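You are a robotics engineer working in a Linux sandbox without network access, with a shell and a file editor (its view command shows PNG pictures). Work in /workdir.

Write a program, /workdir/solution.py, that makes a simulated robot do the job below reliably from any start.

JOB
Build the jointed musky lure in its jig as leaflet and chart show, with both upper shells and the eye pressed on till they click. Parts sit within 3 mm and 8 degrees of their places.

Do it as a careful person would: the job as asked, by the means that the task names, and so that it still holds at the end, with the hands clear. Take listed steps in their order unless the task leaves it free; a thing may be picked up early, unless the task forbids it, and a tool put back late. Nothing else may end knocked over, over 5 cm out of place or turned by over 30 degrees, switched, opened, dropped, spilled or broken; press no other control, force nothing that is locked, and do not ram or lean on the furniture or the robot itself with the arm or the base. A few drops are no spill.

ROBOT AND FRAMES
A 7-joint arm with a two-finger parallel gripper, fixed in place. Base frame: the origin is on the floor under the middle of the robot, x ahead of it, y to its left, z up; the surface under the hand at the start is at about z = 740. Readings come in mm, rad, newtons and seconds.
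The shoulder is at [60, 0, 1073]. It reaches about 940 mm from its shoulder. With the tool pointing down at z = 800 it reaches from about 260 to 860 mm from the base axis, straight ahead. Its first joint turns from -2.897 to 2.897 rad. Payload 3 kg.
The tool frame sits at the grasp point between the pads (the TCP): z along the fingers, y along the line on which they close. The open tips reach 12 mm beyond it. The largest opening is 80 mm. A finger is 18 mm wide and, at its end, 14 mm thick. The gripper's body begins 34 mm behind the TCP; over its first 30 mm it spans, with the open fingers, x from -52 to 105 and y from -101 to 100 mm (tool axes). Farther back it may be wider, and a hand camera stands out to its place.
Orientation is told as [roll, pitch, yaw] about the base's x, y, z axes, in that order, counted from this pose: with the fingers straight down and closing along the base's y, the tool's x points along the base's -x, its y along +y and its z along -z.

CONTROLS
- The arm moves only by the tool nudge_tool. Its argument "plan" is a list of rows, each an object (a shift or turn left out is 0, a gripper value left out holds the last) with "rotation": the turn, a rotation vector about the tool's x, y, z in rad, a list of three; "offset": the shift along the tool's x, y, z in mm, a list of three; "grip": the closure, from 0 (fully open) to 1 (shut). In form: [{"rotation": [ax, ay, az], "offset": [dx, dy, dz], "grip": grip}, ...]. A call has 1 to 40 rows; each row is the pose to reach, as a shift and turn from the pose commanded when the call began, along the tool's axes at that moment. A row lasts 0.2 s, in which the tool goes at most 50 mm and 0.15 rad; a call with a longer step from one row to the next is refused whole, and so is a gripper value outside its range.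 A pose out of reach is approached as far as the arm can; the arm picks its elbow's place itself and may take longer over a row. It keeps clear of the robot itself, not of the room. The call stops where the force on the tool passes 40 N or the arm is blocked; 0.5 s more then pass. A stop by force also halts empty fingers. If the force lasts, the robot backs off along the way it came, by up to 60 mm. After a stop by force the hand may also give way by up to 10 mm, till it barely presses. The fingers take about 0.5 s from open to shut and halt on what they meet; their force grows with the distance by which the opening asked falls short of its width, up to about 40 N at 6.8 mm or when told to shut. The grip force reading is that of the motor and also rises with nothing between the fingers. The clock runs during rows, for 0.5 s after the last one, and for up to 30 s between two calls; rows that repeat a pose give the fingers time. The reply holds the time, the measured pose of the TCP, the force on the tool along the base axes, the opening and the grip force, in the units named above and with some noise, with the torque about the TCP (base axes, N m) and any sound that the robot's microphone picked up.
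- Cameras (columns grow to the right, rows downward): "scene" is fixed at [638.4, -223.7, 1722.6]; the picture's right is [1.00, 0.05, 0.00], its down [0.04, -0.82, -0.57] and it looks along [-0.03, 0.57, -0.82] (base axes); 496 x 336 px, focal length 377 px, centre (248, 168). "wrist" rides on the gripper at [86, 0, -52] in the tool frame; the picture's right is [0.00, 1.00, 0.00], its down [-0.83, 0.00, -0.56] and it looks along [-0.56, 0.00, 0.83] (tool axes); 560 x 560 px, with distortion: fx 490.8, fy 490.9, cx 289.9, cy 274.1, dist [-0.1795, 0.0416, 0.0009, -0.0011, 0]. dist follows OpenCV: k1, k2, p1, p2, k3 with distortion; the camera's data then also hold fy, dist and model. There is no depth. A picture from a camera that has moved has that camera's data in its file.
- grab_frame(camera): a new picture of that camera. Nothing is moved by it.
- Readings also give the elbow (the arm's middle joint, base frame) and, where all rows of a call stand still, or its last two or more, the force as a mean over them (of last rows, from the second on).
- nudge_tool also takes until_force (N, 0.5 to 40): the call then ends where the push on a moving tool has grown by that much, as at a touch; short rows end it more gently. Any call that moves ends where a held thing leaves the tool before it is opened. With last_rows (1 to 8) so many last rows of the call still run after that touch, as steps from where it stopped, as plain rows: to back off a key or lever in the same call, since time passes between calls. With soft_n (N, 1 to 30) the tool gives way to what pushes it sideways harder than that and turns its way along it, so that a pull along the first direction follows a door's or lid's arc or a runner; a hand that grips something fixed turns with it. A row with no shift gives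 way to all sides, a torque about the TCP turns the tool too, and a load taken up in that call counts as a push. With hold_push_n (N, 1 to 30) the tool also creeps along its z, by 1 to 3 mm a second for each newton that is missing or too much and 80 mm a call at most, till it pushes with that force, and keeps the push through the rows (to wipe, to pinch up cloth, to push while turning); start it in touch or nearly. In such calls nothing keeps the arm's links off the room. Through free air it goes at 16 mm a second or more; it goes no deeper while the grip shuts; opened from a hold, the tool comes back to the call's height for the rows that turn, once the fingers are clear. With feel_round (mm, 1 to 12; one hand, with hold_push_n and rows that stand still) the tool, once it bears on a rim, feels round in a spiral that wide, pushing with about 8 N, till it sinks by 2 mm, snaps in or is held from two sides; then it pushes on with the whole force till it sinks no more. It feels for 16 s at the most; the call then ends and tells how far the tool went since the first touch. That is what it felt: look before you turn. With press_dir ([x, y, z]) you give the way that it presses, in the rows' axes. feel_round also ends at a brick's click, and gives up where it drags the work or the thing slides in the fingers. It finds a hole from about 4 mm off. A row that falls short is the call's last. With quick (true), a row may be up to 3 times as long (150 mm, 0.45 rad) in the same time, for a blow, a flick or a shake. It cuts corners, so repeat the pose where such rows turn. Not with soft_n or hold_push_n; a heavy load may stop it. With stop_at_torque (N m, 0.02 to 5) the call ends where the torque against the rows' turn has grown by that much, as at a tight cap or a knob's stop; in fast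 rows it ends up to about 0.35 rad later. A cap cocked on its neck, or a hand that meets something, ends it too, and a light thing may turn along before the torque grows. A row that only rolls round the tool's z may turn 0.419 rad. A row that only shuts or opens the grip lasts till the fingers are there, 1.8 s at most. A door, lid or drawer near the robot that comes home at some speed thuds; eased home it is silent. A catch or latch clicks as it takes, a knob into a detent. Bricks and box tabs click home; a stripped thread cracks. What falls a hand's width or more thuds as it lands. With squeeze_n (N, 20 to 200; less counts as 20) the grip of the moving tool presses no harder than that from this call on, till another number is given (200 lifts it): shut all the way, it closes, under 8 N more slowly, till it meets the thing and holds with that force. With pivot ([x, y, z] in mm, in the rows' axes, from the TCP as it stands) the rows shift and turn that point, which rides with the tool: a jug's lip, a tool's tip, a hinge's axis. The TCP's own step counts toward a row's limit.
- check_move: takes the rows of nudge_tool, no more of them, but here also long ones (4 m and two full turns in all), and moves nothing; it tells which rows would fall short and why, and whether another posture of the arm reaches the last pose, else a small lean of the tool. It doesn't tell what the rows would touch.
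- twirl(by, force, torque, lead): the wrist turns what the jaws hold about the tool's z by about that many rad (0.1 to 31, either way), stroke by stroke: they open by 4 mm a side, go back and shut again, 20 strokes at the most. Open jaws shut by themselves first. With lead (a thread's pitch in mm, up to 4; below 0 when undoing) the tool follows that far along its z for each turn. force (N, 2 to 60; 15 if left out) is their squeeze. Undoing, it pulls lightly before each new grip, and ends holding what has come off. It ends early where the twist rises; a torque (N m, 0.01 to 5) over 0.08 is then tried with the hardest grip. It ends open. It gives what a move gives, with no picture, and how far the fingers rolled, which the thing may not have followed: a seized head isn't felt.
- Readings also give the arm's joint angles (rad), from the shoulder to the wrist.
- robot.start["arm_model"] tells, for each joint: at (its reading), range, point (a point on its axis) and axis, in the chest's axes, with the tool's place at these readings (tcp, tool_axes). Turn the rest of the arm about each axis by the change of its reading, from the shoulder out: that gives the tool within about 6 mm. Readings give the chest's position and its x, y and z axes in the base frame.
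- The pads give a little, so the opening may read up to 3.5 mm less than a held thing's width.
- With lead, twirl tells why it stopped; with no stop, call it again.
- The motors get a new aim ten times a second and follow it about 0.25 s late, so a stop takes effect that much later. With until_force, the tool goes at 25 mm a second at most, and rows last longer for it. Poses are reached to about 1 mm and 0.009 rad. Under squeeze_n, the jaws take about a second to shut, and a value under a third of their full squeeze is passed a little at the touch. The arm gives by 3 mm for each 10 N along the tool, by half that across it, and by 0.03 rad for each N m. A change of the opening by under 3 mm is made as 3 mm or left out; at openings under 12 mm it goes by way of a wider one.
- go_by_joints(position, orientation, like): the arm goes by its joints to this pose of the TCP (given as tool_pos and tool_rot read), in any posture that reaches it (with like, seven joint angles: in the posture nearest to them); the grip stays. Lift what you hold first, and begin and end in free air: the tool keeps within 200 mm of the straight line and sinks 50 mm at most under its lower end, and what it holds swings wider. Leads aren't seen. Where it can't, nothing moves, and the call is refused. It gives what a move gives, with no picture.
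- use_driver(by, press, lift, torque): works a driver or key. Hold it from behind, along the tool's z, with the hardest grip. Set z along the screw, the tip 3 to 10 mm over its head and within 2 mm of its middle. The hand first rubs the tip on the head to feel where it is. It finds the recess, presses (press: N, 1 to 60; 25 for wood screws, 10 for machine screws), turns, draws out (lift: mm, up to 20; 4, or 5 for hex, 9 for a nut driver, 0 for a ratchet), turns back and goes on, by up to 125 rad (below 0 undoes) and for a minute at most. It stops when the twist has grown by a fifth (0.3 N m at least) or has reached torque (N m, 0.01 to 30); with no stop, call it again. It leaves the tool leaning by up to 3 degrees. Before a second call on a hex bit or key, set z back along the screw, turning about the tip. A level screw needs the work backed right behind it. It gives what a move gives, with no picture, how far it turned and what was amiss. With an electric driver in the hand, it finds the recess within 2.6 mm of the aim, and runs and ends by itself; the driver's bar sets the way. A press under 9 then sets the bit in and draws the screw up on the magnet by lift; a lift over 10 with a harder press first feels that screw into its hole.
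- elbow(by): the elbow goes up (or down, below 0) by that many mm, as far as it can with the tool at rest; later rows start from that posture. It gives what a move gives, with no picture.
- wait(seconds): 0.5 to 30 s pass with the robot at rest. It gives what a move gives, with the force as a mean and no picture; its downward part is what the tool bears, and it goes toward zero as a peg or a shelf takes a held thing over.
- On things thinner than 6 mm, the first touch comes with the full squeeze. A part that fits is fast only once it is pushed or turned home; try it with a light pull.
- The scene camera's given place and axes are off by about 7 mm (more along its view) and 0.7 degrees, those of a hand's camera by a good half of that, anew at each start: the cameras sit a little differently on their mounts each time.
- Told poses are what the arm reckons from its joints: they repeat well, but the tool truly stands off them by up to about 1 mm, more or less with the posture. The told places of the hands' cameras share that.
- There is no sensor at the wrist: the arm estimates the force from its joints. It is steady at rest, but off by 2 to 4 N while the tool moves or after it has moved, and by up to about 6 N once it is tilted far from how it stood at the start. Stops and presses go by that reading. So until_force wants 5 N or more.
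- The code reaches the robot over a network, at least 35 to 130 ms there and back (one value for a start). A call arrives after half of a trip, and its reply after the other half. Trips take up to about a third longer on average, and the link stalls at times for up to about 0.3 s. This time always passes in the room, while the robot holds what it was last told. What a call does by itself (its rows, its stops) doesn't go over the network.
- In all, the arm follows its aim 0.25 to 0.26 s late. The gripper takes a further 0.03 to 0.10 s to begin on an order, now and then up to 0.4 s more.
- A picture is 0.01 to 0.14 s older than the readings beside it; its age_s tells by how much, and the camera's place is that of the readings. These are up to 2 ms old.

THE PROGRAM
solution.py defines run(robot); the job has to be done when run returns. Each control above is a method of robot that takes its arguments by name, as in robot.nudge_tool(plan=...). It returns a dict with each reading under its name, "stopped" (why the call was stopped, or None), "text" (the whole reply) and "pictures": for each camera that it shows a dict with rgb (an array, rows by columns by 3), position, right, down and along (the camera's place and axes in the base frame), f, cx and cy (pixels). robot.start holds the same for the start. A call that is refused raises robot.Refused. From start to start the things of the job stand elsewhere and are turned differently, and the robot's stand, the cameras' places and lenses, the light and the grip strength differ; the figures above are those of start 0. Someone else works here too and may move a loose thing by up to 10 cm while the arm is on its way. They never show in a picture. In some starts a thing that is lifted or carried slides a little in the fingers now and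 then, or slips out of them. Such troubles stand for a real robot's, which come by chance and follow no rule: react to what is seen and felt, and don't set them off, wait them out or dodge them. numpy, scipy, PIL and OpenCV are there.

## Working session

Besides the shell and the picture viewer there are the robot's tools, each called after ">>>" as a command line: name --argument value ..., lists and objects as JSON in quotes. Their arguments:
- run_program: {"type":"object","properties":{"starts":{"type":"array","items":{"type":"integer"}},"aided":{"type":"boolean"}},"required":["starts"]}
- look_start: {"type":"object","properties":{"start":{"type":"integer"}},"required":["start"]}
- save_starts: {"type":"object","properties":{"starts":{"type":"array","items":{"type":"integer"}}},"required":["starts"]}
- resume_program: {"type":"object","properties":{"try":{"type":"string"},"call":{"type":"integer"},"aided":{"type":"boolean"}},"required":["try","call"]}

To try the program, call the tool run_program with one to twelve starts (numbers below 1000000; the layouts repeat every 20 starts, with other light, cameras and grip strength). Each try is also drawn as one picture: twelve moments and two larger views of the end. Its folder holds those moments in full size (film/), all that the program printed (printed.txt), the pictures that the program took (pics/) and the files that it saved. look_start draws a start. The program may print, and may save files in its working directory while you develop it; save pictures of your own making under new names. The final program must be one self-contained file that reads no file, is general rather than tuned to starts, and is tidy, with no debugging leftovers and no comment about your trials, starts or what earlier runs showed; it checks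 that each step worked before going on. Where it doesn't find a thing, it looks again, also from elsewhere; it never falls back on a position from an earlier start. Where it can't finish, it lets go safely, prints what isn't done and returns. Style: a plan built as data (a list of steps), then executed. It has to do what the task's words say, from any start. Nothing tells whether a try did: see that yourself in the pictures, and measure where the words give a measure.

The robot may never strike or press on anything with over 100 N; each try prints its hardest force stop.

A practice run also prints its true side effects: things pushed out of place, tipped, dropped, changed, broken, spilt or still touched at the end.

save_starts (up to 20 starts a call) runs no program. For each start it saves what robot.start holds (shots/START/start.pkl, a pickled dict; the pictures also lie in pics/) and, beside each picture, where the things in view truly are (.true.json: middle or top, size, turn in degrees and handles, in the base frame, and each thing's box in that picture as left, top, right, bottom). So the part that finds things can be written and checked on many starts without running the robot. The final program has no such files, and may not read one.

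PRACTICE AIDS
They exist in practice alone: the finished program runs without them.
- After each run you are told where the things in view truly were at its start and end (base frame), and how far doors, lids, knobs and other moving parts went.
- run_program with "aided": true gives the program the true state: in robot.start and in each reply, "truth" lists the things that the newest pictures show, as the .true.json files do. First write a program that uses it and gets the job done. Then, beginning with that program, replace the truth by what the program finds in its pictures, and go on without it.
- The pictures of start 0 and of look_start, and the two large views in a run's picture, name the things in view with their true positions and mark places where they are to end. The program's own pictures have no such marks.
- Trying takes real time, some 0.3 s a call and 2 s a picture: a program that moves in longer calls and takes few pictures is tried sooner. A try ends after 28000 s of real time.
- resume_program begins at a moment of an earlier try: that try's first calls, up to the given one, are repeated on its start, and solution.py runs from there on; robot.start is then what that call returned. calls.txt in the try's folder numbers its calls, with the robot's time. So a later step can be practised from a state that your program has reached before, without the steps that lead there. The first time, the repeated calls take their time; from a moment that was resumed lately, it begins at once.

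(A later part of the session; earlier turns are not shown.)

```bash
cd /workdir && cat src/0_base.py src/1_shapes.py
```

```text
"""Builds the jointed musky lure in its jig.

The hand camera surveys the table and is calibrated on the jig. Every part is
then found by fitting its outline to the pictures, picked, checked in the hand,
set in under force control and checked in its place. Lengths are in mm, angles
in rad; a pose is a 4 x 4 matrix, and a part's origin lies in its underside.
"""
from dataclasses import dataclass, field, replace
from functools import cache, lru_cache
from itertools import combinations
from operator import itemgetter

import cv2
import numpy as np
from scipy.optimize import least_squares
from scipy.spatial import cKDTree
from scipy.spatial.transform import Rotation

TABLE = 740.0
SHOULDER = np.array([60.0, 0.0, 1073.0])
PI = np.pi
ALL_ROUND = np.radians(np.arange(0, 360, 15))
inv = np.linalg.inv
norm = np.linalg.norm


# ---------------------------------------------------------------- poses

def pose(position=(0, 0, 0), turn=(0, 0, 0)):
    T = np.eye(4)
    T[:3, :3] = Rotation.from_rotvec(turn).as_matrix()
    T[:3, 3] = position
    return T


def level(x=0.0, y=0.0, z=0.0, yaw=0.0):
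    return pose((x, y, z), (0, 0, yaw))


def apply(T, points):
    return np.asarray(points, float) @ T[:3, :3].T + T[:3, 3]


def raised(T, height):
    return level(z=height) @ T


def yaw_of(T):
    return np.arctan2(T[1, 0], T[0, 0])


def tilt_of(T):
    return np.arccos(np.clip(T[..., 2, 2], -1, 1))


def wrap(angle, around=0.0):
    return (angle - around + PI) % (2 * PI) + around - PI


def apart(A, B):
    """The level distance between two poses."""
    return norm(A[:2, 3] - B[:2, 3])


def joining(A, B):
    """The level pose midway between two, with its x pointing from the first to the second."""
    return level(*(A + B)[:3, 3] / 2, np.arctan2(*(B - A)[1::-1, 3]))


def bearing(point):
    return np.arctan2(point[1] - SHOULDER[1], point[0] - SHOULDER[0])


def polar(azimuth, radius, z):
    return np.array([SHOULDER[0] + radius * np.cos(azimuth), SHOULDER[1] + radius * np.sin(azimuth), z])


# ---------------------------------------------------------------- shapes

@dataclass
class Shape:
    """Convex bodies, whose silhouettes show as edges, and lines that show from above or from below."""
    bodies: list
    lines: list = field(default_factory=list)
    below: list = field(default_factory=list)

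    def __add__(self, other):
        return Shape(self.bodies + other.bodies, self.lines + other.lines, self.below + other.below)

    def at(self, T):
        return Shape(*([apply(T, points) for points in group] for group in (self.bodies, self.lines, self.below)))

    def two_sided(self):
        """The same from below as from above, for a part that is 16 high."""
        return Shape(self.bodies, self.lines, [line * [1, 1, -1] + [0, 0, 16] for line in self.lines])

    @property
    def middle(self):
        points = np.vstack(self.bodies)
        return (points.min(0) + points.max(0)) / 2


def circle(radius, z, x=0.0, y=0.0, corners=24):
    a = np.linspace(0, 2 * PI, corners + 1)
    return np.c_[x + radius * np.cos(a), y + radius * np.sin(a), np.full(len(a), z)]


def rectangle(x0, x1, y0, y1, z):
    return np.array([[x0, y0, z], [x1, y0, z], [x1, y1, z], [x0, y1, z], [x0, y0, z]], float)


def box(x0, x1, y0, y1, z0, z1):
    return np.vstack([rectangle(x0, x1, y0, y1, z0), rectangle(x0, x1, y0, y1, z1)])


def turned(profile):
    """A round body from (radius, height) pairs."""
    return np.vstack([circle(r, z) for r, z in profile])


def cylinder(radius, sunk=0.0):
    """A chamfered dowel, 16 high, of which the lowest `sunk` mm are hidden."""
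    foot = [(radius, sunk)] if sunk else [(radius - 1.3, 0), (radius, 1.3)]
    top = [(radius, 14.4), (radius - 1.3, 16)]
    return Shape([turned(foot + top)], [circle(*ring) for ring in top])


def wire(x0, x1):
    return Shape([], [np.array([[x0, y, 8.0], [x1, y, 8.0]]) for y in (-0.9, 0.9)])


def hanger(sunk=0.0):
    return cylinder(6, sunk) + HANGER_WIRE


def link(sunk=0.0):
    return cylinder(6, sunk).at(level(-19)) + cylinder(6, sunk).at(level(19)) + wire(-12, 12)


def shell_rim(outline, z, scale=1.0, inset=0.0):
    x, w = np.array(outline, float)
    x = x * (1 - inset / x[-1])
    side = np.c_[x, w * scale, np.full(len(x), z)]
    return np.vstack([side, side[::-1] * [1, -1, 1], side[:1]])


def shell_body(outline):
    """An upper shell: seam at z = 0, back at z = 18."""
    return np.vstack([shell_rim(outline, *ring) for ring in SHELL_PROFILE])


def lower_shell(outline, pockets):
    body = shell_body(outline) * [1, 1, -1] + [0, 0, SEAM]
    rims = [circle(r, SEAM, x, y) for x, y, r in pockets]
    return Shape([body], [shell_rim(outline, SEAM)] + rims)


def lip():
    """A polished plate, of which mainly the upper edge shows; blade and tang are symmetric about z = 18."""
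    blade, tang = [(-24, 28), (-17, 36), (1.7, 36), (8.3, 28)], [(8.3, 26), (22.3, 26), (24, 24.3)]
    bodies = [np.array([[x, y, h] for x in (-2, 2) for y, z in top for h in (z, 36 - z)], float) for top in (blade, tang)]
    chamfers = [np.array([[x, *a], [x, *b]], float) for x in (-2, 2) for a, b in (blade[:2], blade[2:])]
    return Shape(bodies, [rectangle(-2, 2, -17, 1.7, 36), rectangle(-2, 2, 8.3, 22.3, 26)] + chamfers)


def jig():
    peg = turned([(3.9, 0), (3.9, 11.2), (2.4, 14)])
    pegs = [(152.3, 0), (-152.3, 0)] + [(x, s * y) for x, y in JIG_PEGS for s in (1, -1)]
    board = Shape([box(*JIG_BOARD, -JIG_HEIGHT, 0)], [rectangle(*JIG_BOARD, 0)])
    return board + Shape([peg + [x, y, 0] for x, y in pegs] + [box(-36.7, -33.3, -14.5, 14.5, 0, 11.5)])


SEAM = 18.0
POCKET_DEPTH = 9.0
JIG_HEIGHT = 12.0
JIG_BOARD = (-167.15, 167.15, -65.35, 45.45)
JIG_TABS = Shape([box(s * 167, s * 189, -11, 11, -JIG_HEIGHT, -8) for s in (1, -1)])
JIG_PEGS = [(-128.95, 17.7), (-48.15, 24.95), (-8.55, 28.6), (123.0, 22.5)]
SHELL_PROFILE = [(0, 1, 0), (6, 1, 0), (11, 0.975, 0.2), (15, 0.83, 1.8), (17, 0.64, 2.5), (18, 0.35, 3.5)]
HEAD = [[-90, -70, -50, -30, -10, 10, 30, 50, 65, 76, 84, 88, 90],
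        [20.7, 23.6, 25.5, 26.6, 27, 26.4, 24.7, 21.6, 17.9, 13.8, 9.3, 5.1, 1.6]]
TAIL = [[-55, -40, -20, 0, 20, 40, 55], [7.3, 12, 15.7, 18.05, 19.5, 20.2, 20.4]]
HEAD_POCKETS = [(-74, 0, 6.5), (-45, 5, 9), (-14, -7, 10.5), (16, -11, 6.5), (70, 0, 6.5)]
TAIL_POCKETS = [(-36, 0, 6.5), (-11, -5, 6.5), (14, -3, 8), (39, 0, 6.5)]
EYE_PROFILE = [(7, 0), (7.5, 0.6), (7.5, 7.5), (6.6, 9.35), (4.2, 10.55)]
EYE_SEAT = (52.0, 0.0, 18.2)
HANGER_WIRE = wire(7, 21.5) + Shape([], [circle(r, 8, 26.5) for r in (3.4, 5.0)])
SLOTTED_BLOCK = Shape([box(-24, 24, -24, 24, 0, 14)], [rectangle(-24, -3, -24, 24, 14), rectangle(3, 24, -24, 24, 14)])
LIP_IN_BLOCK = level(0, 4.8, 5)

SHAPES = {
    'jig': jig(),
    'tabs': JIG_TABS,
    'lower tail shell': lower_shell(TAIL, TAIL_POCKETS),
    'lower head shell': lower_shell(HEAD, HEAD_POCKETS) + Shape([], [rectangle(44, 49, -8, -21, SEAM)[[3, 0, 1, 2]]]),
    'upper tail shell': Shape([shell_body(TAIL)]),
    'upper head shell': Shape([shell_body(HEAD)], [circle(9.5, EYE_SEAT[2], *EYE_SEAT[:2])]),
    'joint link': link().two_sided(),
    'wire hanger': hanger().two_sided(),
    'barrel': cylinder(6).two_sided(),
    'rattle chamber': cylinder(8.5).two_sided(),
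    'small slug': cylinder(7.5).two_sided(),
    'large slug': cylinder(10).two_sided(),
    'glass eye': Shape([turned(EYE_PROFILE)], [circle(3.5, 10.55)], [circle(7, 0)]),
    'diving lip': lip(),
    'block': Shape([box(-24, 24, -24, 24, 0, 14)], [rectangle(-24, 24, -24, 24, 14)]),
    'block with lip': SLOTTED_BLOCK.at(inv(LIP_IN_BLOCK)) + lip(),
}
```

```bash
cd /workdir && cat src/2_fit.py
```

```text
# ---------------------------------------------------------------- pictures and outline fitting

EDGE_CHANNELS = np.array([[1.0, 0.0, 0.15], [-1.0, -0.7, 0.25], [0.0, 0.7, 0.1]], np.float32)


def finger_bodies(opening):
    """Both fingers, as convex bodies in the tool frame."""
    y = opening / 2
    pad = box(-9.5, 9.5, y - 0.5, y + 14.5, -6, 12.5)
    shank = np.vstack([rectangle(-10, 10, y + 6, y + 15, -3), rectangle(-12, 12, y + 6, y + 48, -36)])
    return [body * [1, side, 1] for body in (pad, shank) for side in (1, -1)]


class Rig:
    """The hand camera's pose in the tool frame: as told, and the correction to that."""
    told = np.eye(4)
    correction = np.eye(4)


def told_camera(picture):
    T = pose(picture['position'])
    T[:3, :3] = Rotation.from_matrix(np.array([picture['right'], picture['down'], picture['along']]).T).as_matrix()
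    return T


class View:
    """A picture of the hand camera."""

    def __init__(self, picture, rig, opening):
        self.told, self.rig, self.opening = told_camera(picture), rig, opening
        self.focal = np.array([picture['f'], picture.get('fy', picture['f'])])
        self.centre = np.array([picture['cx'], picture['cy']])
        self.dist = np.array(picture.get('dist', np.zeros(5)), float)
        self.image = cv2.GaussianBlur(picture['rgb'].astype(np.float32), (0, 0), 0.8)
        self.light = cv2.GaussianBlur(self.image.mean(2), (0, 0), 8)[..., None] + 25
        self.size = np.array(self.image.shape[1::-1])

    @property
    def camera(self):
        return self.told @ self.rig.correction

    @property
    def tool(self):
        return self.told @ inv(self.rig.told)

    def pixels(self, points):
        """Projects points that are given in the camera's frame."""
        depth = np.maximum(points[..., 2], 5)
        x, y = points[..., 0] / depth, points[..., 1] / depth
        r = np.minimum(x * x + y * y, 1.5)
        k1, k2, p1, p2 = self.dist[:4]
        gain = 1 + r * (k1 + r * k2)
        return np.stack([x * gain + 2 * p1 * x * y + p2 * (r + 2 * x * x),
                         y * gain + p1 * (r + 2 * y * y) + 2 * p2 * x * y], -1) * self.focal + self.centre

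    def project(self, points):
        return self.pixels(apply(inv(self.camera), points))

    def cover(self, bodies=(), margin=3):
        """A mask of the picture without its border, the fingers and the given bodies."""
        mask = np.zeros(self.size[::-1], np.uint8)
        for body in [apply(self.tool, f) for f in finger_bodies(self.opening)] + list(bodies):
            local = apply(inv(self.camera), body)
            if local[:, 2].min() > 5:
                rim = np.vstack(self.along(local, silhouette(local), 25)[:1] + (local,))
                cv2.fillConvexPoly(mask, cv2.convexHull(self.pixels(rim).round().astype(np.int32)), 1)
        mask[[0, -1]] = mask[:, [0, -1]] = 1
        return 1 - cv2.dilate(mask, np.ones((2 * margin + 1,) * 2, np.uint8))

    def along(self, local, order, gap):
        """Evenly spaced points on a chain of vertices, with the chain's direction."""
        chain = local[order]
        flat = chain[:, :2] / np.maximum(chain[:, 2:], 5) * self.focal
        run = np.r_[0, np.cumsum(norm(np.diff(flat, axis=0), axis=1) + 1e-6)]
        count = int(np.clip(run[-1] / gap, 1, 600))
        at = (np.arange(count) + 0.5) * run[-1] / count
        i = np.searchsorted(run, at) - 1
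        step = chain[i + 1] - chain[i]
        return chain[i] + step * ((at - run[i]) / (run[i + 1] - run[i]))[:, None], step

    def outline(self, shape, to_camera, mask, gap):
        """Points and tangents (in the shape's frame) on those edges of a shape that show."""
        chains = []
        for body in shape.bodies:
            local = apply(to_camera, body)
            if local[:, 2].max() > 30:
                chains.append(self.along(local, silhouette(local), gap))
        lines = shape.lines if inv(to_camera)[2, 3] > 8 else shape.below
        chains += [self.along(apply(to_camera, line), np.arange(len(line)), gap) for line in lines]
        if not chains:
            return np.zeros((0, 3)), np.zeros((0, 3))
        points, tangents = (np.vstack(c) for c in zip(*chains))
        seen = (points[:, 2] > 30) & (lookup(mask, self.pixels(points), cv2.INTER_NEAREST) > 0)
        tangents = tangents[seen] / (norm(tangents[seen], axis=1, keepdims=True) + 1e-9)
        return apply(inv(to_camera), points[seen]), tangents @ to_camera[:3, :3]

    def normals(self, points, tangents):
        at = self.pixels(points)
        along = self.pixels(points + 0.1 * tangents) - at
        return at, along[..., ::-1] * [1, -1] / (norm(along, axis=-1, keepdims=True) + 1e-9)

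    def contrast(self, at, normal, blur=0.0):
        """How strong an edge crosses the normals at these pixels, whatever the brightness there."""
        dx, dy = (lookup(s, at) for s in slopes(self, blur))
        return norm(dx * normal[..., :1] + dy * normal[..., 1:], axis=-1)


@lru_cache(8)
def slopes(view, blur):
    image = cv2.transform(cv2.GaussianBlur(view.image, (0, 0), blur) if blur else view.image, EDGE_CHANNELS.T)
    return [cv2.Sobel(image, -1, *d, scale=np.hypot(1.2, blur) / 8) / view.light for d in ((1, 0), (0, 1))]


def lookup(image, at, mode=cv2.INTER_LINEAR):
    """Samples an image at an array of pixels; zero outside."""
    flat = np.clip(at, -9, 9999).reshape(-1, 2).astype(np.float32)
    count = len(flat)
    grid = np.vstack([flat, np.zeros((512 - count % 512, 2), np.float32)]).reshape(-1, 512, 2)
    values = cv2.remap(image, grid, None, mode).reshape((-1,) + image.shape[2:])
    return values[:count].reshape(at.shape[:-1] + image.shape[2:])


def silhouette(local):
    flat = 1000 * local[:, :2] / np.maximum(local[:, 2:], 5)
    order = cv2.convexHull(flat.astype(np.float32), returnPoints=False).ravel()
    return np.r_[order, order[0]]


def clear_edge(contrast):
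    """From 0 for grain to 1 for a plain edge."""
    return contrast ** 2 / (contrast ** 2 + EDGE ** 2)


EDGE = 0.02


def best_of(view, shape, poses, mask, blur=0.0):
    """Scores poses of a shape, which lie near the first, by the edges under its outline."""
    to_camera = inv(view.camera) @ np.asarray(poses)
    points, tangents = view.outline(shape, to_camera[0], mask, 4 + 2 * blur)
    if len(points) < 4:
        return np.zeros(len(poses))
    turn = to_camera[:, :3, :3].transpose(0, 2, 1)
    at, normal = view.normals(points @ turn + to_camera[:, None, :3, 3], tangents @ turn)
    return (clear_edge(view.contrast(at, normal, blur)) * lookup(mask, at, cv2.INTER_NEAREST)).mean(1)


def fit(sights, spread, radii=(4, 2.5, 1.5), gap=3.5):
    """Fits parameters, which start at 0 with the given spread, so that outlines meet edges.

    A sight is a view, its mask, a shape, and a function of parameters and view that
    gives the shape's pose in the camera's frame. Returns the parameters, the share
    of the outlines that lies on edges, and the number of points.
    """
    spread = np.asarray(spread, float)
    x = np.zeros(len(spread))
    for radius in radii:
        reach = np.arange(-radius - 0.5, radius + 0.6, 0.5)
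        matches = []
        for view, mask, shape, to_camera in sights:
            T = to_camera(x, view)
            points, tangents = view.outline(shape, T, mask, gap)
            at, normal = view.normals(apply(T, points), tangents @ T[:3, :3].T)
            side = normal[:, None, ::-1] * [1, -1]
            line = at[:, None] + normal[:, None] * reach[:, None]
            profile = sum(view.contrast(line + k * side, normal[:, None]) for k in (-1, 1)) / 2
            before, here, after = profile[:, :-2], profile[:, 1:-1], profile[:, 2:]
            merit = clear_edge(here) * ((here >= before) & (here > after)) * np.exp(-(reach[1:-1] / radius) ** 2)
            k = np.arange(len(at)), merit.argmax(1)
            shift = reach[1:-1][k[1]] + 0.25 * (before[k] - after[k]) / np.minimum(before[k] - 2 * here[k] + after[k], -1e-9)
            weight = clear_edge(here[k]) * (merit[k] > 0)
            matches.append((view, points, at + normal * np.clip(shift, -radius, radius)[:, None], normal, weight, to_camera))

        def misses(x):
            return [((v.pixels(apply(f(x, v), p)) - q) * n).sum(1) for v, p, q, n, _, f in matches]

        weight = np.concatenate([m[4] for m in matches])
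        scale = max(0.5, radius / 3)
        for _ in range(3):
            miss = np.concatenate(misses(x))
            slope = np.array([np.concatenate(misses(x + d)) - miss for d in np.diag(spread / 100)]).T * 100
            w = weight / (scale ** 2 + miss ** 2) / CORRELATED
            x = x - spread * np.linalg.solve(slope.T * w @ slope + np.eye(len(x)), slope.T @ (w * miss) + x / spread)
    zoom = np.concatenate([v.focal[0] / apply(f(x, v), p)[:, 2] for v, p, *_, f in matches])
    miss = np.concatenate(misses(x)) / np.maximum(1, 0.3 * zoom)
    return x, float(np.mean(weight / (1 + miss ** 4))) if len(miss) else 0.0, len(miss)


CORRELATED = 4.0


def track(views, shape, guess, shift=6.0, turn=0.1, hidden=(), rise=0.01):
    """Finds a level shape near a guessed pose; returns the pose and the fit's quality.

    `shift` is how far it may be off: one number, or one for each of its x and y.
    """
    masks = [v.cover(hidden) for v in views]
    zoom = max(v.focal[0] / norm(v.camera[:3, 3] - guess[:3, 3]) for v in views)
    size = max(norm(p[:, :2], axis=1).max() for p in shape.bodies + shape.lines)
    T, spans = guess, np.r_[np.broadcast_to(shift, 2), turn * size]
    spread = np.insert(np.where(spans > 0, [2, 2, 2 / size], 1e-6), 2, rise)
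    while spans.max() * zoom > 3:
        step = max(spans.max() / 4, 2 / zoom)
        xs, ys, turns = (step * steps_within(span / step) for span in spans)
        poses = T @ levels(xs, ys, turns / size)
        scores = sum(best_of(v, shape, poses, m, round(step * zoom / 2.5)) for v, m in zip(views, masks))
        T, spans = poses[np.argmax(scores)], np.minimum(spans, 0.8 * step)

    def moved(x):
        return T @ level(*x)

    radii = np.array([4, 2.5, 1.5]) * max(1, 0.3 * zoom)
    x, quality, count = fit([(v, m, shape, lambda x, v: inv(v.camera) @ moved(x)) for v, m in zip(views, masks)],
                            spread, radii)
    return moved(x), quality * min(1.0, count / 25)


def steps_within(limit):
    """0, 1, -1, 2, -2 ... up to the limit."""
    return np.array(sorted(range(-int(round(limit)), int(round(limit)) + 1), key=abs), float)


def levels(xs, ys, yaws):
    x, y, yaw = (a.ravel() for a in np.meshgrid(xs, ys, yaws))
    poses = np.tile(np.eye(4), (len(x), 1, 1))
    poses[:, 0, 0] = poses[:, 1, 1] = np.cos(yaw)
    poses[:, 1, 0], poses[:, 0, 1] = np.sin(yaw), -np.sin(yaw)
    poses[:, 0, 3], poses[:, 1, 3] = x, y
    return poses
```

```bash
cd /workdir && cat src/3_find.py src/3_trace.py
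```

```text
# ---------------------------------------------------------------- finding things on the table

FAINT = 0.35          # a fit of less quality than this shows nothing


def chroma(image):
    log = np.log(image + 6)
    return np.stack([log[..., 0] - log[..., 1], log[..., 2] - log[..., 1]], -1)


def table_chroma(views):
    """The commonest colour in the pictures, which is the table's."""
    values = np.vstack([chroma(v.image[::4, ::4])[v.cover()[::4, ::4] > 0] for v in views])
    middle = np.median(values, 0)
    for _ in range(5):
        middle = values[norm(values - middle, axis=1) < 0.12].mean(0)
    return middle


class Chart:
    """The pictures laid flat, at the height of the parts' middles, and sorted by colour."""

    def __init__(self, views, table_colour, cell=1.5):
        self.cell = cell
        corners = np.vstack([self.footprint(v) for v in views])
        self.low = corners.min(0)
        columns, rows = np.ceil((corners.max(0) - self.low) / cell).astype(int)
        self.grid = (np.stack(np.meshgrid(np.arange(columns), np.arange(rows)), -1) * cell + self.low).astype(np.float32)
        total, weight = np.zeros((rows, columns, 3), np.float32), np.zeros((rows, columns), np.float32)
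        for view in views:
            (left, top), (right, bottom) = np.sort(self.cells(self.footprint(view)), 0)[[0, -1]].astype(int)
            window = np.s_[top:bottom, left:right]
            local = apply(inv(view.camera), np.dstack([self.grid[window], np.full(weight[window].shape, TABLE + 8)]))
            at = view.pixels(local.astype(np.float32))
            inside = np.minimum(cv2.distanceTransform(view.cover(margin=12), cv2.DIST_L2, 3), 30)
            w = lookup(inside, at) ** 2 * (local[..., 2] > 30) * (300 / norm(local, axis=-1)) ** 10
            total[window] += lookup(view.image, at) * w[..., None]
            weight[window] += w
        self.seen = weight > 0
        self.inner = cv2.erode(self.seen.astype(np.uint8), disc(4))
        image = cv2.GaussianBlur(total / np.maximum(weight, 1e-30)[..., None], (0, 0), 0.7)
        red, blue = np.moveaxis(chroma(image) - table_colour, -1, 0)
        self.red, self.blue = red, blue
        self.warm = self.seen & ((red > 0.24) | (blue < -0.25))
        self.gray = self.seen & ~self.warm & (red + blue > 0.18)
        self.table = self.seen & ~self.warm & ~self.gray

    @staticmethod
    def footprint(view):
        rays = np.array([[x, y, 1] for x in (-0.72, 0, 0.72) for y in (-0.72, 0.72)]) @ view.camera[:3, :3].T
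        eye = view.camera[:3, 3]
        spots = eye[:2] + rays[:, :2] * (eye[2] - TABLE) / np.maximum(-rays[:, 2:], 0.05)
        return np.clip(spots, SHOULDER[:2] - 1100, SHOULDER[:2] + 1100)

    def cells(self, points):
        return (np.asarray(points)[..., :2] - self.low) / self.cell

    def blobs(self, mask, least, most=np.inf, close=0):
        """The connected patches of a mask whose area lies within the limits, as index arrays."""
        mask = mask.astype(np.uint8)
        if close:
            mask = cv2.morphologyEx(mask, cv2.MORPH_CLOSE, np.ones((close, close), np.uint8))
        count, labels, stats, _ = cv2.connectedComponentsWithStats(mask)
        for i in range(1, count):
            left, top, width, height, area = stats[i]
            if least <= area * self.cell ** 2 <= most:
                rows, columns = np.nonzero(labels[top:top + height, left:left + width] == i)
                yield rows + top, columns + left

    def shows(self, thing):
        """The share of a thing that lies well within the pictures."""
        return lookup(self.inner, self.cells(solid([thing])), cv2.INTER_NEAREST).mean()

    def around(self, blob, free, width=9.0):
        """The share of table in what was seen of a patch's surroundings."""
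        pad = int(width / self.cell)
        top, left = max(blob[0].min() - pad, 0), max(blob[1].min() - pad, 0)
        window = np.s_[top:blob[0].max() + pad + 1, left:blob[1].max() + pad + 1]
        return (self.table & free)[window].sum() / max((self.seen & free)[window].sum() - len(blob[0]), 1)

    def shade(self, things, views, margin):
        """The cells behind which these things stand in any of the views."""
        mask = np.zeros(self.seen.shape, np.uint8)
        for thing in things:
            for view in facing(views, thing.pose, 3) or views[:1]:
                eye = view.camera[:3, 3]
                for body in thing.shape.bodies:
                    ray = apply(thing.pose, body) - eye
                    spots = eye + ray * (TABLE + 8 - eye[2]) / np.minimum(ray[:, 2:], -10)
                    cv2.fillConvexPoly(mask, cv2.convexHull(self.cells(spots).round().astype(np.int32)), 1)
        return cv2.dilate(mask, disc(margin / self.cell)) > 0

    def match(self, outline, free, symmetry, count):
        """The places where a footprint covers coloured cells and has table all round it."""
        cell = 3 * self.cell
        signed = np.where(free, self.warm * 1.0 - self.table, 0).astype(np.float32)
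        signed = cv2.resize(signed, None, fx=1 / 3, fy=1 / 3, interpolation=cv2.INTER_AREA)
        half = int(norm(outline[:, :2], axis=1).max() / cell) + 5
        best, best_yaw = np.full(signed.shape, -9.0), np.zeros(signed.shape)
        for yaw in np.linspace(0, symmetry, int(symmetry * half / 2), endpoint=False):
            inside = np.zeros((2 * half + 1,) * 2, np.uint8)
            corners = (apply(level(yaw=yaw), outline)[:, :2] / cell + half) * 16
            cv2.fillConvexPoly(inside, cv2.convexHull(corners.astype(np.int32)), 1, shift=4)
            rim = cv2.dilate(inside, disc(3)) - cv2.dilate(inside, disc(1))
            inside = cv2.erode(inside, disc(1))
            score = cv2.filter2D(signed, -1, inside / inside.sum() - rim / rim.sum(), borderType=cv2.BORDER_CONSTANT)
            best_yaw[score > best] = yaw
            best = np.maximum(best, score)
        for _ in range(count):
            row, column = np.unravel_index(best.argmax(), best.shape)
            if best[row, column] < 1.3:
                return
            yield level(*self.low + cell * np.array([column, row]) + self.cell, TABLE, best_yaw[row, column])
            cv2.circle(best, (int(column), int(row)), int(45 / cell), -9, -1)


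def disc(radius):
    return cv2.getStructuringElement(cv2.MORPH_ELLIPSE, (2 * int(round(radius)) + 1,) * 2)


def facing(views, T, count):
    """Those views, nearest first, that have a place in the picture."""
    shown = [v for v in views if lookup(v.cover(margin=8), v.project([T[:3, 3] + [0, 0, 8]]), cv2.INTER_NEAREST)[0]]
    return sorted(shown, key=lambda v: norm(v.camera[:3, 3] - T[:3, 3]))[:count]


@dataclass(eq=False)
class Thing:
    name: str
    pose: np.ndarray
    quality: float = 1.0

    @property
    def shape(self):
        return SHAPES[self.name]

    @property
    def part(self):
        return 'diving lip' if self.name == 'block with lip' else self.name

    def bodies(self):
        return [apply(self.pose, b) for b in self.shape.bodies]


def gap(a, b):
    """The level distance between two things; about 0 where they overlap."""
    return max(0, cKDTree(solid([a])[:, :2]).query(solid([b])[:, :2])[0].min() - 0.5)


def best_fit(views, guesses, shift, turn, hidden=()):
    """The best of some (name, pose) guesses, as a Thing."""
    views = facing(views, guesses[0][1], 2) or views
    return max((Thing(name, *track(views, SHAPES[name], T, shift, turn, hidden)) for name, T in guesses),
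               key=lambda thing: thing.quality)


def find_jig(chart, views):
    for T in chart.match(rectangle(-168, 168, -56, 56, 0), chart.seen, PI, 1):
        T = T @ level(yaw=PI) if np.cos(yaw_of(T) + PI / 2 - bearing(T[:3, 3])) < 0 else T
        return best_fit(views, [('jig', T @ level(0, 10, JIG_HEIGHT))], 8, 0.05)
    return None


def find_big(chart, views, fixed):
    """The loose shells, and the block with the lip in it."""
    seen, free = [], ~chart.shade(fixed, views, 3)
    for end, outline in (('head', HEAD), ('tail', TAIL)):
        for T in chart.match(shell_rim(outline, 0), free, 2 * PI, 3):
            middle = chart.cells(apply(T, levels(np.linspace(-35, 35, 15), [-8, 0, 8], [0])[:, :3, 3]))
            red, blue = lookup(chart.red, middle), lookup(chart.blue, middle)
            name = f"{'lower' if np.mean((red > 0.2) & (blue > -0.55)) > 0.5 else 'upper'} {end} shell"
            seen.append(best_fit(views, [(name, T), (name, T @ level(yaw=PI))], 8, 0.12))
        free &= ~chart.shade([t for t in seen if t.quality > 0.65], views, 3)
    for T in chart.match(rectangle(-24, 24, -24, 24, 0), free, PI / 2, 3):
        T = best_fit(views, [('block', T)], 8, 0.3).pose
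        guesses = [('block with lip', T @ level(yaw=k * PI / 2) @ LIP_IN_BLOCK) for k in range(4)]
        seen.append(best_fit(views, guesses, 2, 0.03))
    found = []
    for thing in sorted(seen, key=lambda t: -t.quality):
        if thing.quality > 0.5 and chart.shows(thing) > 0.8 and not any(t.name == thing.name or gap(t, thing) < 1 for t in found):
            found.append(thing)
    return found


def find_small(chart, views, big):
    """The standing slugs, rattle, eye and brass barrels."""
    free = ~chart.shade(big, views, 4)
    hidden = [b for thing in big for b in thing.bodies()]
    gray = cv2.morphologyEx((chart.gray & free).astype(np.uint8), cv2.MORPH_OPEN, disc(2))
    found = []
    for mask in (chart.warm & free, gray):
        for blob in chart.blobs(mask, 50, 1100):
            if chart.around(blob, free) < 0.55:
                continue
            red, blue = np.median(chart.red[blob]), np.median(chart.blue[blob])
            if mask is gray:
                names = ['small slug', 'large slug']
            else:
                names = ['rattle chamber'] if red + blue > 0.35 else ['barrel', 'glass eye']
            T = level(*chart.grid[blob].mean(0), TABLE)
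            found.append(best_fit(views, [(name, T) for name in names], 10 if mask is gray else 5, 0, hidden))
    wired = find_wires(views, [t for t in found if t.name == 'barrel' and t.quality > FAINT])
    return wired + [t for t in found if t.name != 'barrel' and t.quality > FAINT and all(gap(t, w) > 1 for w in wired)]


def find_wires(views, barrels):
    """Tells the barrels apart by their wires: the link joins two, and a hanger ends in a ring."""
    def score(shape, poses):
        return np.max([best_of(v, shape, poses, v.cover()) for v in facing(views, poses[0], 2) or views], 0)

    links = []
    for a, b in combinations(barrels, 2):
        if abs(apart(a.pose, b.pose) - 38) < 3:
            T = joining(a.pose, b.pose)
            links.append((score(wire(-11, 11), T @ levels([0], [0, -0.7, 0.7], [0])).max(), T, a, b))
    found = []
    for merit, T, a, b in sorted(links, key=lambda link: -link[0])[:1]:
        if merit > 0.5:
            found.append(best_fit(views, [('joint link', T)], 1, 0.03))
            barrels = [t for t in barrels if t not in (a, b)]
    for barrel in barrels:
        fans = [barrel.pose @ levels([0], [0], yaw + np.radians(2.5) * steps_within(3)) for yaw in ALL_ROUND]
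        T = np.vstack(fans)[np.argmax(np.concatenate([score(HANGER_WIRE, fan) for fan in fans]))]
        found.append(best_fit(views, [('wire hanger', T)], 1, 0.03))
    return found


# ---------------------------------------------------------------- finding a part that has fallen

def tint(view, part, table_colour, known):
    """A picture of how well each pixel's colour speaks for the part; little where a known thing explains it."""
    red, blue = np.moveaxis(chroma(view.image) - table_colour, -1, 0)
    bodies = [b for t in known if 'lower' not in t.name for b in t.bodies()][1:]
    if 'shell' in part:
        match, bodies = (red > 0.24) | (blue < -0.25), [b for t in known for b in t.bodies()]
    elif part == 'rattle chamber':
        match = red > 0.9
    elif part == 'diving lip' or 'slug' in part:
        match = (red + blue > 0.18) & (red - blue < 0.35)
    else:
        match = (blue < -0.45) & (red > 0.1)
    likely = np.where(view.cover(), match * (0.3 + 0.7 * view.cover(bodies, 1)), 0.3)
    return cv2.GaussianBlur(likely.astype(np.float32), (0, 0), 2)


def scattered(rng, count, shift, turn):
    poses = np.tile(np.eye(4), (count, 1, 1))
    poses[1:, :3, :3] = Rotation.from_rotvec(rng.normal(0, turn, (count - 1, 3))).as_matrix()
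    poses[1:, :3, 3] = rng.normal(0, shift, (count - 1, 3))
    return poses


class Hunt:
    """A random search, in several views, for a part that may lie in any way near an expected pose."""

    def __init__(self, views, part, table_colour, known):
        self.views, self.part, self.rng = views, part, np.random.default_rng(0)
        self.masks = [v.cover() for v in views]
        self.tints = [tint(v, part, table_colour, known) for v in views]
        self.taken = solid(known)
        self.tree = cKDTree(self.taken[:, :2])
        core = SHAPES['barrel' if part in WIRES else part]
        self.centred = pose(-core.middle)
        self.shape = core.at(self.centred)
        corners = np.vstack(self.shape.bodies)
        self.size = norm(corners, axis=1).max()
        self.inside = corners[self.rng.integers(len(corners), size=(24, 2))].mean(1) * 0.9

    def colour(self, poses):
        """How well the colours suit each pose; nothing where there is no room for the part."""
        points = self.inside @ poses[:, :3, :3].transpose(0, 2, 1) + poses[:, None, :3, 3]
        distance, nearest = self.tree.query(poses[:, :2, 3], 8)
        floor = np.where(distance < 4, self.taken[nearest, 2] - 4, TABLE).max(1)
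        room = (poses[:, 2, 3] > floor) & (points[..., 2].min(1) > TABLE - 1)
        return room * np.mean([lookup(t, v.project(points)).mean(1) for v, t in zip(self.views, self.tints)], 0)

    def edges(self, shape, poses, blur=0):
        return np.mean([best_of(v, shape, poses, m, blur) for v, m in zip(self.views, self.masks)], 0)

    def seeds(self, expected, count=30000):
        if 'shell' in self.part:
            poses = expected @ inv(self.centred) @ scattered(self.rng, count, 30, [0.3, 0.2, 0.35])
            poses[::6] = poses[::6] @ pose(turn=(PI, 0, 0))
        else:
            poses = scattered(self.rng, count, 0, 2)
            poses[:, :2, 3] = expected[:2, 3] + self.rng.normal(0, 55, (count, 2))
        poses[:, 2, 3] = TABLE + self.rng.uniform(2, 45, count)
        return poses[np.argsort(-self.colour(poses))[:200]]

    def narrow(self, seeds):
        """Shakes the seeds less and less, and keeps fewer and fewer of them."""
        for shift in np.geomspace(3 + self.size / 12, 0.5, 9):
            best = []
            for seed in seeds:
                poses = seed @ scattered(self.rng, min(600, 12000 // len(seeds)), shift, min(0.4, 1.8 * shift / self.size))
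                scores = self.colour(poses) ** 0.5 * self.edges(self.shape, poses, min(4, round(shift)))
                best.append((scores.max(), poses[scores.argmax()]))
            seeds = [T for _, T in sorted(best, key=itemgetter(0))[int(0.4 * len(best)):]]
        return seeds

    def with_wire(self, barrel):
        """The hanger or link to which a barrel belongs."""
        offset = level(19 * (self.part == 'joint link'))
        rest = HANGER_WIRE if self.part == 'wire hanger' else wire(7, 31) + cylinder(6).at(level(38))
        fans = [barrel @ level(yaw=yaw) @ pose((0, 0, 8)) @ scattered(self.rng, 150, 0.4, 0.1) @ pose((0, 0, -8)) for yaw in ALL_ROUND]
        return np.vstack(fans)[np.argmax(np.concatenate([self.edges(rest.two_sided(), fan) for fan in fans]))] @ offset

    def refine(self, T):
        shape, middle = SHAPES[self.part], pose(SHAPES[self.part].middle)

        def moved(x):
            return T @ middle @ pose(x[:3], x[3:]) @ inv(middle)

        x, quality, _ = fit([(v, m, shape, lambda x, v: inv(v.camera) @ moved(x)) for v, m in zip(self.views, self.masks)],
                            [2, 2, 2, 0.15, 0.15, 0.15], (5, 3, 2, 1.5))
        return Thing(self.part, moved(x), quality)

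    def find(self, expected):
        poses = [T @ self.centred for T in self.narrow(self.seeds(expected))]
        things = [self.refine(self.with_wire(T) if self.part in WIRES else T) for T in poses]
        return max(things, key=lambda thing: thing.quality)
```

```bash
cd /workdir && cat src/4_arm.py src/5_room.py
```

```text
# ---------------------------------------------------------------- the arm

FINGERS_DOWN = np.diag([-1.0, 1.0, -1.0])
TIP = 12.0                        # how far the fingertips reach beyond the TCP
WRIST_MIDDLE, WRIST_SPAN = 0.72, 2.55   # the hand's yaw, less its bearing, that the last joint allows
STRETCH_LIMIT = 714.0             # from the shoulder to the wrist
GIVE = np.array([0.15, 0.15, 0.3])      # mm for each newton, with the fingers down
PADS_GIVE = 1.8


class Trouble(Exception):
    """A move or a check went wrong, and the step has to be taken up again."""


def tool_pose(position, yaw, pitch=0.0, roll=0.0):
    """The camera looks along `yaw`; a positive pitch lifts the camera's side of the hand."""
    T = pose(position)
    T[:3, :3] = Rotation.from_euler('xyz', [roll, pitch, yaw]).as_matrix() @ FINGERS_DOWN
    return T


def coordinates(T):
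    """Bearing, radius, height, roll, pitch and wrist turn: moves are even in these."""
    roll, pitch, yaw = Rotation.from_matrix(T[:3, :3] @ FINGERS_DOWN).as_euler('xyz')
    azimuth = bearing(T[:3, 3])
    return np.array([azimuth, norm(T[:2, 3] - SHOULDER[:2]), T[2, 3], roll, pitch, wrap(yaw - azimuth, WRIST_MIDDLE)])


def from_coordinates(c):
    return tool_pose(polar(*c[:3]), c[0] + c[5], c[4], c[3])


def stretch(T):
    to_flange = T[:3, 3] - 207 * T[:3, 2] - SHOULDER
    along = to_flange @ T[:3, 2]
    return np.hypot(along, norm(to_flange - along * T[:3, 2]) - 88)


def strain(T):
    """The cost of a tool pose near the arm's limits; infinite beyond them."""
    if stretch(T) > STRETCH_LIMIT or norm(T[:2, 3]) < 290:
        return np.inf
    twist = abs(coordinates(T)[5] - WRIST_MIDDLE)
    return np.inf if twist > WRIST_SPAN else max(0, stretch(T) - 700) / 10 + 0.2 * twist + max(0, twist - 2.1)


def between(A, B, share):
    turn = Rotation.from_matrix(B[:3, :3] @ A[:3, :3].T).as_rotvec()
    T = pose(turn=share * turn) @ A
    T[:3, 3] = A[:3, 3] + share * (B[:3, 3] - A[:3, 3])
    return T


def angle_between(A, B):
    return Rotation.from_matrix(B[:3, :3] @ A[:3, :3].T).magnitude()


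class Arm:
    def __init__(self, robot):
        self.robot, self.rig = robot, Rig()
        self.bias = np.zeros(3)
        self.pairs = []
        self.clicks = 0
        self.take(robot.start)
        self.rig.told = inv(self.tool) @ told_camera(robot.start['pictures']['wrist'])

    def take(self, reply):
        roll, pitch, yaw = reply['tool_rot']
        self.reply, self.opening = reply, reply['gripper_width']
        self.tool = tool_pose(reply['tool_pos'] + self.bias, yaw, pitch, roll)
        self.clicks += any(word in str(reply.get('heard', '')) for word in ('snap', 'click'))

    def snap(self):
        view = View(self.robot.grab_frame(camera='wrist')['pictures']['wrist'], self.rig, self.opening)
        dbg('    snap', (view.tool - self.tool)[:3, 3].round(1))  #dbg
        self.pairs.append((pose(-self.bias) @ self.tool, view.told))
        self.tool = view.tool
        return view

    def learn_mount(self):
        """Sorts the gap between the tool's readings and the camera's into mount and bias."""
        readings, cameras = (np.array(a) for a in zip(*self.pairs))
        rows = np.concatenate([readings[:, :3, :3], np.tile(np.eye(3), (len(readings), 1, 1))], 2).reshape(-1, 6)
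        gaps = (cameras - readings)[:, :3, 3].ravel()
        x = np.linalg.lstsq(np.vstack([rows, 0.2 * np.eye(6)[3:]]), np.r_[gaps, 0, 0, 0], rcond=None)[0]
        self.rig.told = pose(x[:3], Rotation.from_matrix((inv(readings) @ cameras)[:, :3, :3]).mean().as_rotvec())
        self.bias = x[3:]

    def follow(self, poses, opening=None, **options):
        """Runs through the poses, one a row; False if something stopped the tool."""
        for start in range(0, len(poses), 40):
            plan = [{'offset': T[:3, 3].tolist(), 'rotation': Rotation.from_matrix(T[:3, :3]).as_rotvec().tolist()}
                    for T in inv(self.tool) @ np.array(poses[start:start + 40])]
            if opening is not None:
                plan[0]['grip'] = float(np.clip(1 - opening / 80, 0, 1))
            self.take(self.robot.nudge_tool(plan=plan, **options))
            dbg_move(self, poses[min(start + 39, len(poses) - 1)])  #dbg
            if self.reply['stopped']:
                return False
        return True

    def line(self, *goals, step=15.0, **options):
        """Straight moves from goal to goal, at `step` mm a row."""
        poses = []
        for A, B in zip((self.tool,) + goals, goals):
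            count = int(np.ceil(max(norm((B - A)[:3, 3]) / step, angle_between(A, B) / 0.08, 1)))
            poses += [between(A, B, (i + 1) / count) for i in range(count)]
        return self.follow(poses, **options)

    def route(self, way, step, opening=None):
        """Goes through a list of coordinates at an even pace, starting and ending gently."""
        way = np.array(way)
        change = np.diff(way, axis=0)
        length = norm(np.c_[change[:, 0] * np.maximum(way[1:, 1], way[:-1, 1]), change[:, 1:3]], axis=1)
        turn = norm(np.c_[change[:, 3:5], change[:, 0] + change[:, 5]], axis=1)
        run = np.r_[0, np.cumsum(np.maximum(length / step, turn / min(0.13, step / 220)) + 1e-6)]
        pace = np.r_[0.3, 0.7, np.ones(max(0, int(np.ceil(run[-1] - 1.85)))), 0.6, 0.25, 0, 0]
        at = np.cumsum(pace) / pace.sum() * run[-1]
        return self.follow([from_coordinates(c) for c in np.array([np.interp(at, run, a) for a in way.T]).T], opening)

    def change_posture(self, goal):
        """Goes by the joints to a pose that the present posture doesn't reach."""
        azimuth, _, _, roll, pitch, twist = coordinates(goal)
        try:
            self.take(self.robot.go_by_joints(position=(goal[:3, 3] - self.bias).tolist(), orientation=[roll, pitch, wrap(azimuth + twist)],
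                                              like=[azimuth, 0.3, 0, 2, 0, 0.8, -twist]))
        except self.robot.Refused:
            raise Trouble('the arm does not get there') from None
        dbg('by joints', self.reply['joint angles'], self.reply['stopped'])  #dbg

    def lift_elbow(self):
        """Brings the elbow back up when it has wandered to the side."""
        elbow = np.array(self.reply['elbow'])
        if abs(np.sin(bearing(elbow) - bearing(self.tool[:3, 3]))) * norm((elbow - SHOULDER)[:2]) > 130:
            self.take(self.robot.elbow(by=250))
            dbg('elbow', elbow, self.reply['elbow'], self.reply['joint angles'])  #dbg

    def relax(self):
        """Gives way to the force on the tool, so that nothing springs when the fingers open."""
        force = np.array(self.reply['ft_force'])
        if norm(force) > 5:
            self.line(pose(force * GIVE) @ self.tool, step=1.5)

    def open(self, opening):
        self.follow([self.tool], opening)


# ---------------------------------------------------------------- room for the hand, and grasps

def surface(shape, spacing=2.5):
    """Points on the top of each body of a shape, its edge included."""
    points = []
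    for body in shape.bodies:
        hull = cv2.convexHull(body[:, :2].astype(np.float32))
        low, high = body[:, :2].min(0), body[:, :2].max(0)
        grid = np.stack(np.meshgrid(*(np.arange(a, b, 2 * spacing) for a, b in zip(low, high))), -1).reshape(-1, 2)
        inner = [p for p in grid if cv2.pointPolygonTest(hull, tuple(p), False) > 0]
        flat = np.vstack([dotted(np.vstack([hull[:, 0], hull[:1, 0]]), spacing)] + inner)
        points.append(np.c_[flat, np.full(len(flat), body[:, 2].max())])
    return np.vstack(points)


def dotted(line, spacing):
    run = np.r_[0, np.cumsum(norm(np.diff(line, axis=0), axis=1))]
    at = np.linspace(0, run[-1], int(run[-1] / spacing) + 2)
    return np.array([np.interp(at, run, a) for a in line.T]).T


SURFACES = {name: surface(shape) for name, shape in SHAPES.items()}
WIRES = {'wire hanger': np.vstack([dotted(l, 2) for l in HANGER_WIRE.lines]) + [0, 0, 1],
         'joint link': np.vstack([dotted(l, 2) for l in wire(-12, 12).lines]) + [0, 0, 1]}
NO_POINTS = np.zeros((0, 3))


def solid(things):
    return np.vstack([NO_POINTS] + [apply(t.pose, np.vstack([SURFACES[t.name], WIRES.get(t.name, NO_POINTS)]))
                                    for t in things])


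def find_walls(chart, views, things):
    """Points on what stands behind the parts: leaflet and chart, which lean back, and the cans."""
    far = norm(chart.grid - SHOULDER[:2], axis=-1) > 600
    standing = (chart.seen & ~chart.table & far & ~chart.shade(things, views, 8)).astype(np.uint8)
    standing = cv2.morphologyEx(cv2.morphologyEx(standing, cv2.MORPH_CLOSE, disc(2)), cv2.MORPH_OPEN, disc(16))
    depth = cv2.distanceTransform(standing, cv2.DIST_L2, 5)[::4, ::4] * chart.cell
    points = [NO_POINTS]
    for height in range(10, 260, 30):
        face = chart.grid[::4, ::4][(depth > 0.3 * height) & (depth < 0.3 * height + 8)]
        points.append(np.c_[face, np.full(len(face), TABLE + height)])
    return np.vstack(points)


def fingertip_height(T):
    return T[2, 3] + TIP * T[2, 2] - 9 * abs(T[2, 0])


def clearance(T, opening, points):
    """The room beside the fingers and the hand's body, among the points that they don't pass over."""
    high = points[:, 2] > fingertip_height(T) - 0.3
    x, y, z = apply(inv(T), points).T
    fingers = np.maximum(abs(x) - 9, abs(y) - opening / 2 - 14 - np.clip(-4 - z, 0, 32))
    body = np.minimum(np.maximum(abs(x) - 52, abs(y) - 101), np.maximum(abs(x - 55) - 55, abs(y) - 55))
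    behind = z < -30 - np.clip((x - 74) / 1.4, 0, 22) - np.clip((-44 - x) / 0.7, 0, 10)
    return min(fingers[high & (z < TIP + 0.3)].min(initial=99), body[behind].min(initial=99))


HAND_CORNERS = np.array([[-51, 0, -44], [105, 0, -56], [0, 101, -34], [0, -101, -34]], float)


@dataclass
class Grasp:
    tool: np.ndarray      # the tool's pose in the part's frame
    width: float
    opening: float
    cost: float = 0.0
    direct: bool = True   # whether the part can go straight to its place in this grasp


def make_grasp(name, spot, tip, yaw, pitch):
    """The middle of the fingertips' edge at `tip` above a spot of the part; None if they don't fit."""
    T = tool_pose((*spot, tip), yaw, pitch) @ pose((0, 0, -TIP))
    top = SURFACES[name]
    x, y, z = apply(inv(T), np.vstack([top, top * [1, 1, 0] + [0, 0, tip]])).T
    pinched = y[(abs(x) < 9) & (z < TIP + 4)]
    width = np.ptp(pinched)
    if width > 70:
        return None
    T = T @ pose((0, (pinched.min() + pinched.max()) / 2, 0))
    opening = min(80.0, width + (22 if width > 30 else 16))
    wires = WIRES.get(name, NO_POINTS)
    wires = wires[abs(apply(inv(T), wires)[:, 1]) > width / 2 - 2.5]
    if clearance(T, opening, wires + [0, 0, 1.2]) < 1:
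        return None
    over_ring = clearance(T, opening, wires[wires[:, 0] > 21] + [0, 0, 4]) < 0
    return Grasp(T, width, opening, 6 * abs(pitch) + 3 * over_ring)


def tilted_tip(tip, pitch):
    """The height for the middle of the fingertips' edge that leaves its low corner at `tip`."""
    return tip + 9 * abs(np.sin(pitch))


ALONG, ACROSS = [0.0, PI], [PI / 2, -PI / 2]
ROUND_PARTS = ('rattle chamber', 'small slug', 'large slug', 'glass eye')

# Where a part is taken to be set in: the spot, the fingertips' height and the hand's yaws on it.
HOLDS = {
    'lower tail shell': ((8, 0), 4.0, ALONG),
    'lower head shell': ((-12, 0), 4.0, ALONG),
    'upper tail shell': ((8, 0), 2.5, ALONG),
    'upper head shell': ((-10, 0), 2.5, ALONG),
    'joint link': ((0, 0), 10.2, ACROSS),
    'wire hanger': ((0, 0), 11.4, np.radians([s * a for a in (8, 25, 42, 53, 65, 90, 115, 127, 138, 155, 172) for s in (1, -1)])),
    'rattle chamber': ((0, 0), 10.0, ALL_ROUND),
    'small slug': ((0, 0), 10.0, ALL_ROUND),
    'large slug': ((0, 0), 10.0, ALL_ROUND),
    'glass eye': ((0, 0), 3.0, ALL_ROUND),
    'diving lip': ((0, -7), 24.0, ACROSS),
}


@cache
def direct_grasps(name):
    spot, tip, yaws = HOLDS[name]
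    grasps = []
    pitches = np.radians([0, 5, -5, 10, -10] + ([15, -15, 22, -22, 30] if name == 'diving lip' else []))
    for yaw in yaws:
        for pitch in pitches:
            grasp = make_grasp(name, spot, tilted_tip(tip - 0.5 * bool(pitch), pitch), yaw, pitch)
            if grasp:
                # The camera has to see the hanger's ring and the lip's blade.
                away = {'wire hanger': 2 * max(0, np.cos(yaw) - 0.3), 'diving lip': 2 * (yaw < 0)}
                grasp.cost += away.get(name, 0)
                grasps += [grasp, narrowed(grasp)]
    return grasps


@cache
def fetching_grasps(name):
    """Grasps that only serve to bring a part to where it can be taken well."""
    grasps = []
    if 'shell' in name:
        spots = [(x, 0) for x in (np.arange(-60, 70, 15) if 'head' in name else np.arange(-42, 43, 12))]
    else:
        spots = [(-19, 0), (19, 0)] if name == 'joint link' else [(0, 0)]
    for spot in spots:
        for yaw in ALL_ROUND:
            askew = np.arcsin(abs(np.sin(yaw))) if 'shell' in name else 0
            for pitch in np.radians([0, 10, -10, 15, -15, 20, 25, 30, 35, 40]) if askew < 1.1 else []:
                tips = [tilted_tip(2.0, pitch)] + ([11.2 + abs(pitch)] if 'shell' not in name and name != 'glass eye' else [])
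                for tip in tips:
                    grasp = make_grasp(name, spot, tip, yaw, pitch)
                    if grasp:
                        grasp.cost += 6 * askew + abs(spot[0]) / 25 + (tip > 10)
                        grasp.direct = False
                        grasps += [grasp, narrowed(grasp)]
    return grasps if name != 'diving lip' else []


def narrowed(grasp):
    return replace(grasp, opening=grasp.width + 7, cost=grasp.cost + 1.5)


def cost_of(T, opening, points):
    """How badly a tool pose suits the arm and fits among the points; infinite if it doesn't."""
    cost = strain(T)
    if cost == np.inf or apply(T, HAND_CORNERS)[:, 2].min() < TABLE + 2.5:
        return np.inf
    room = clearance(T, opening, points)
    return np.inf if room < 1 else cost + max(0, 8 - room) ** 2 / 10


def near(points, T, radius=190):
    return points[norm(points[:, :2] - T[:2, 3], axis=1) < radius]
```

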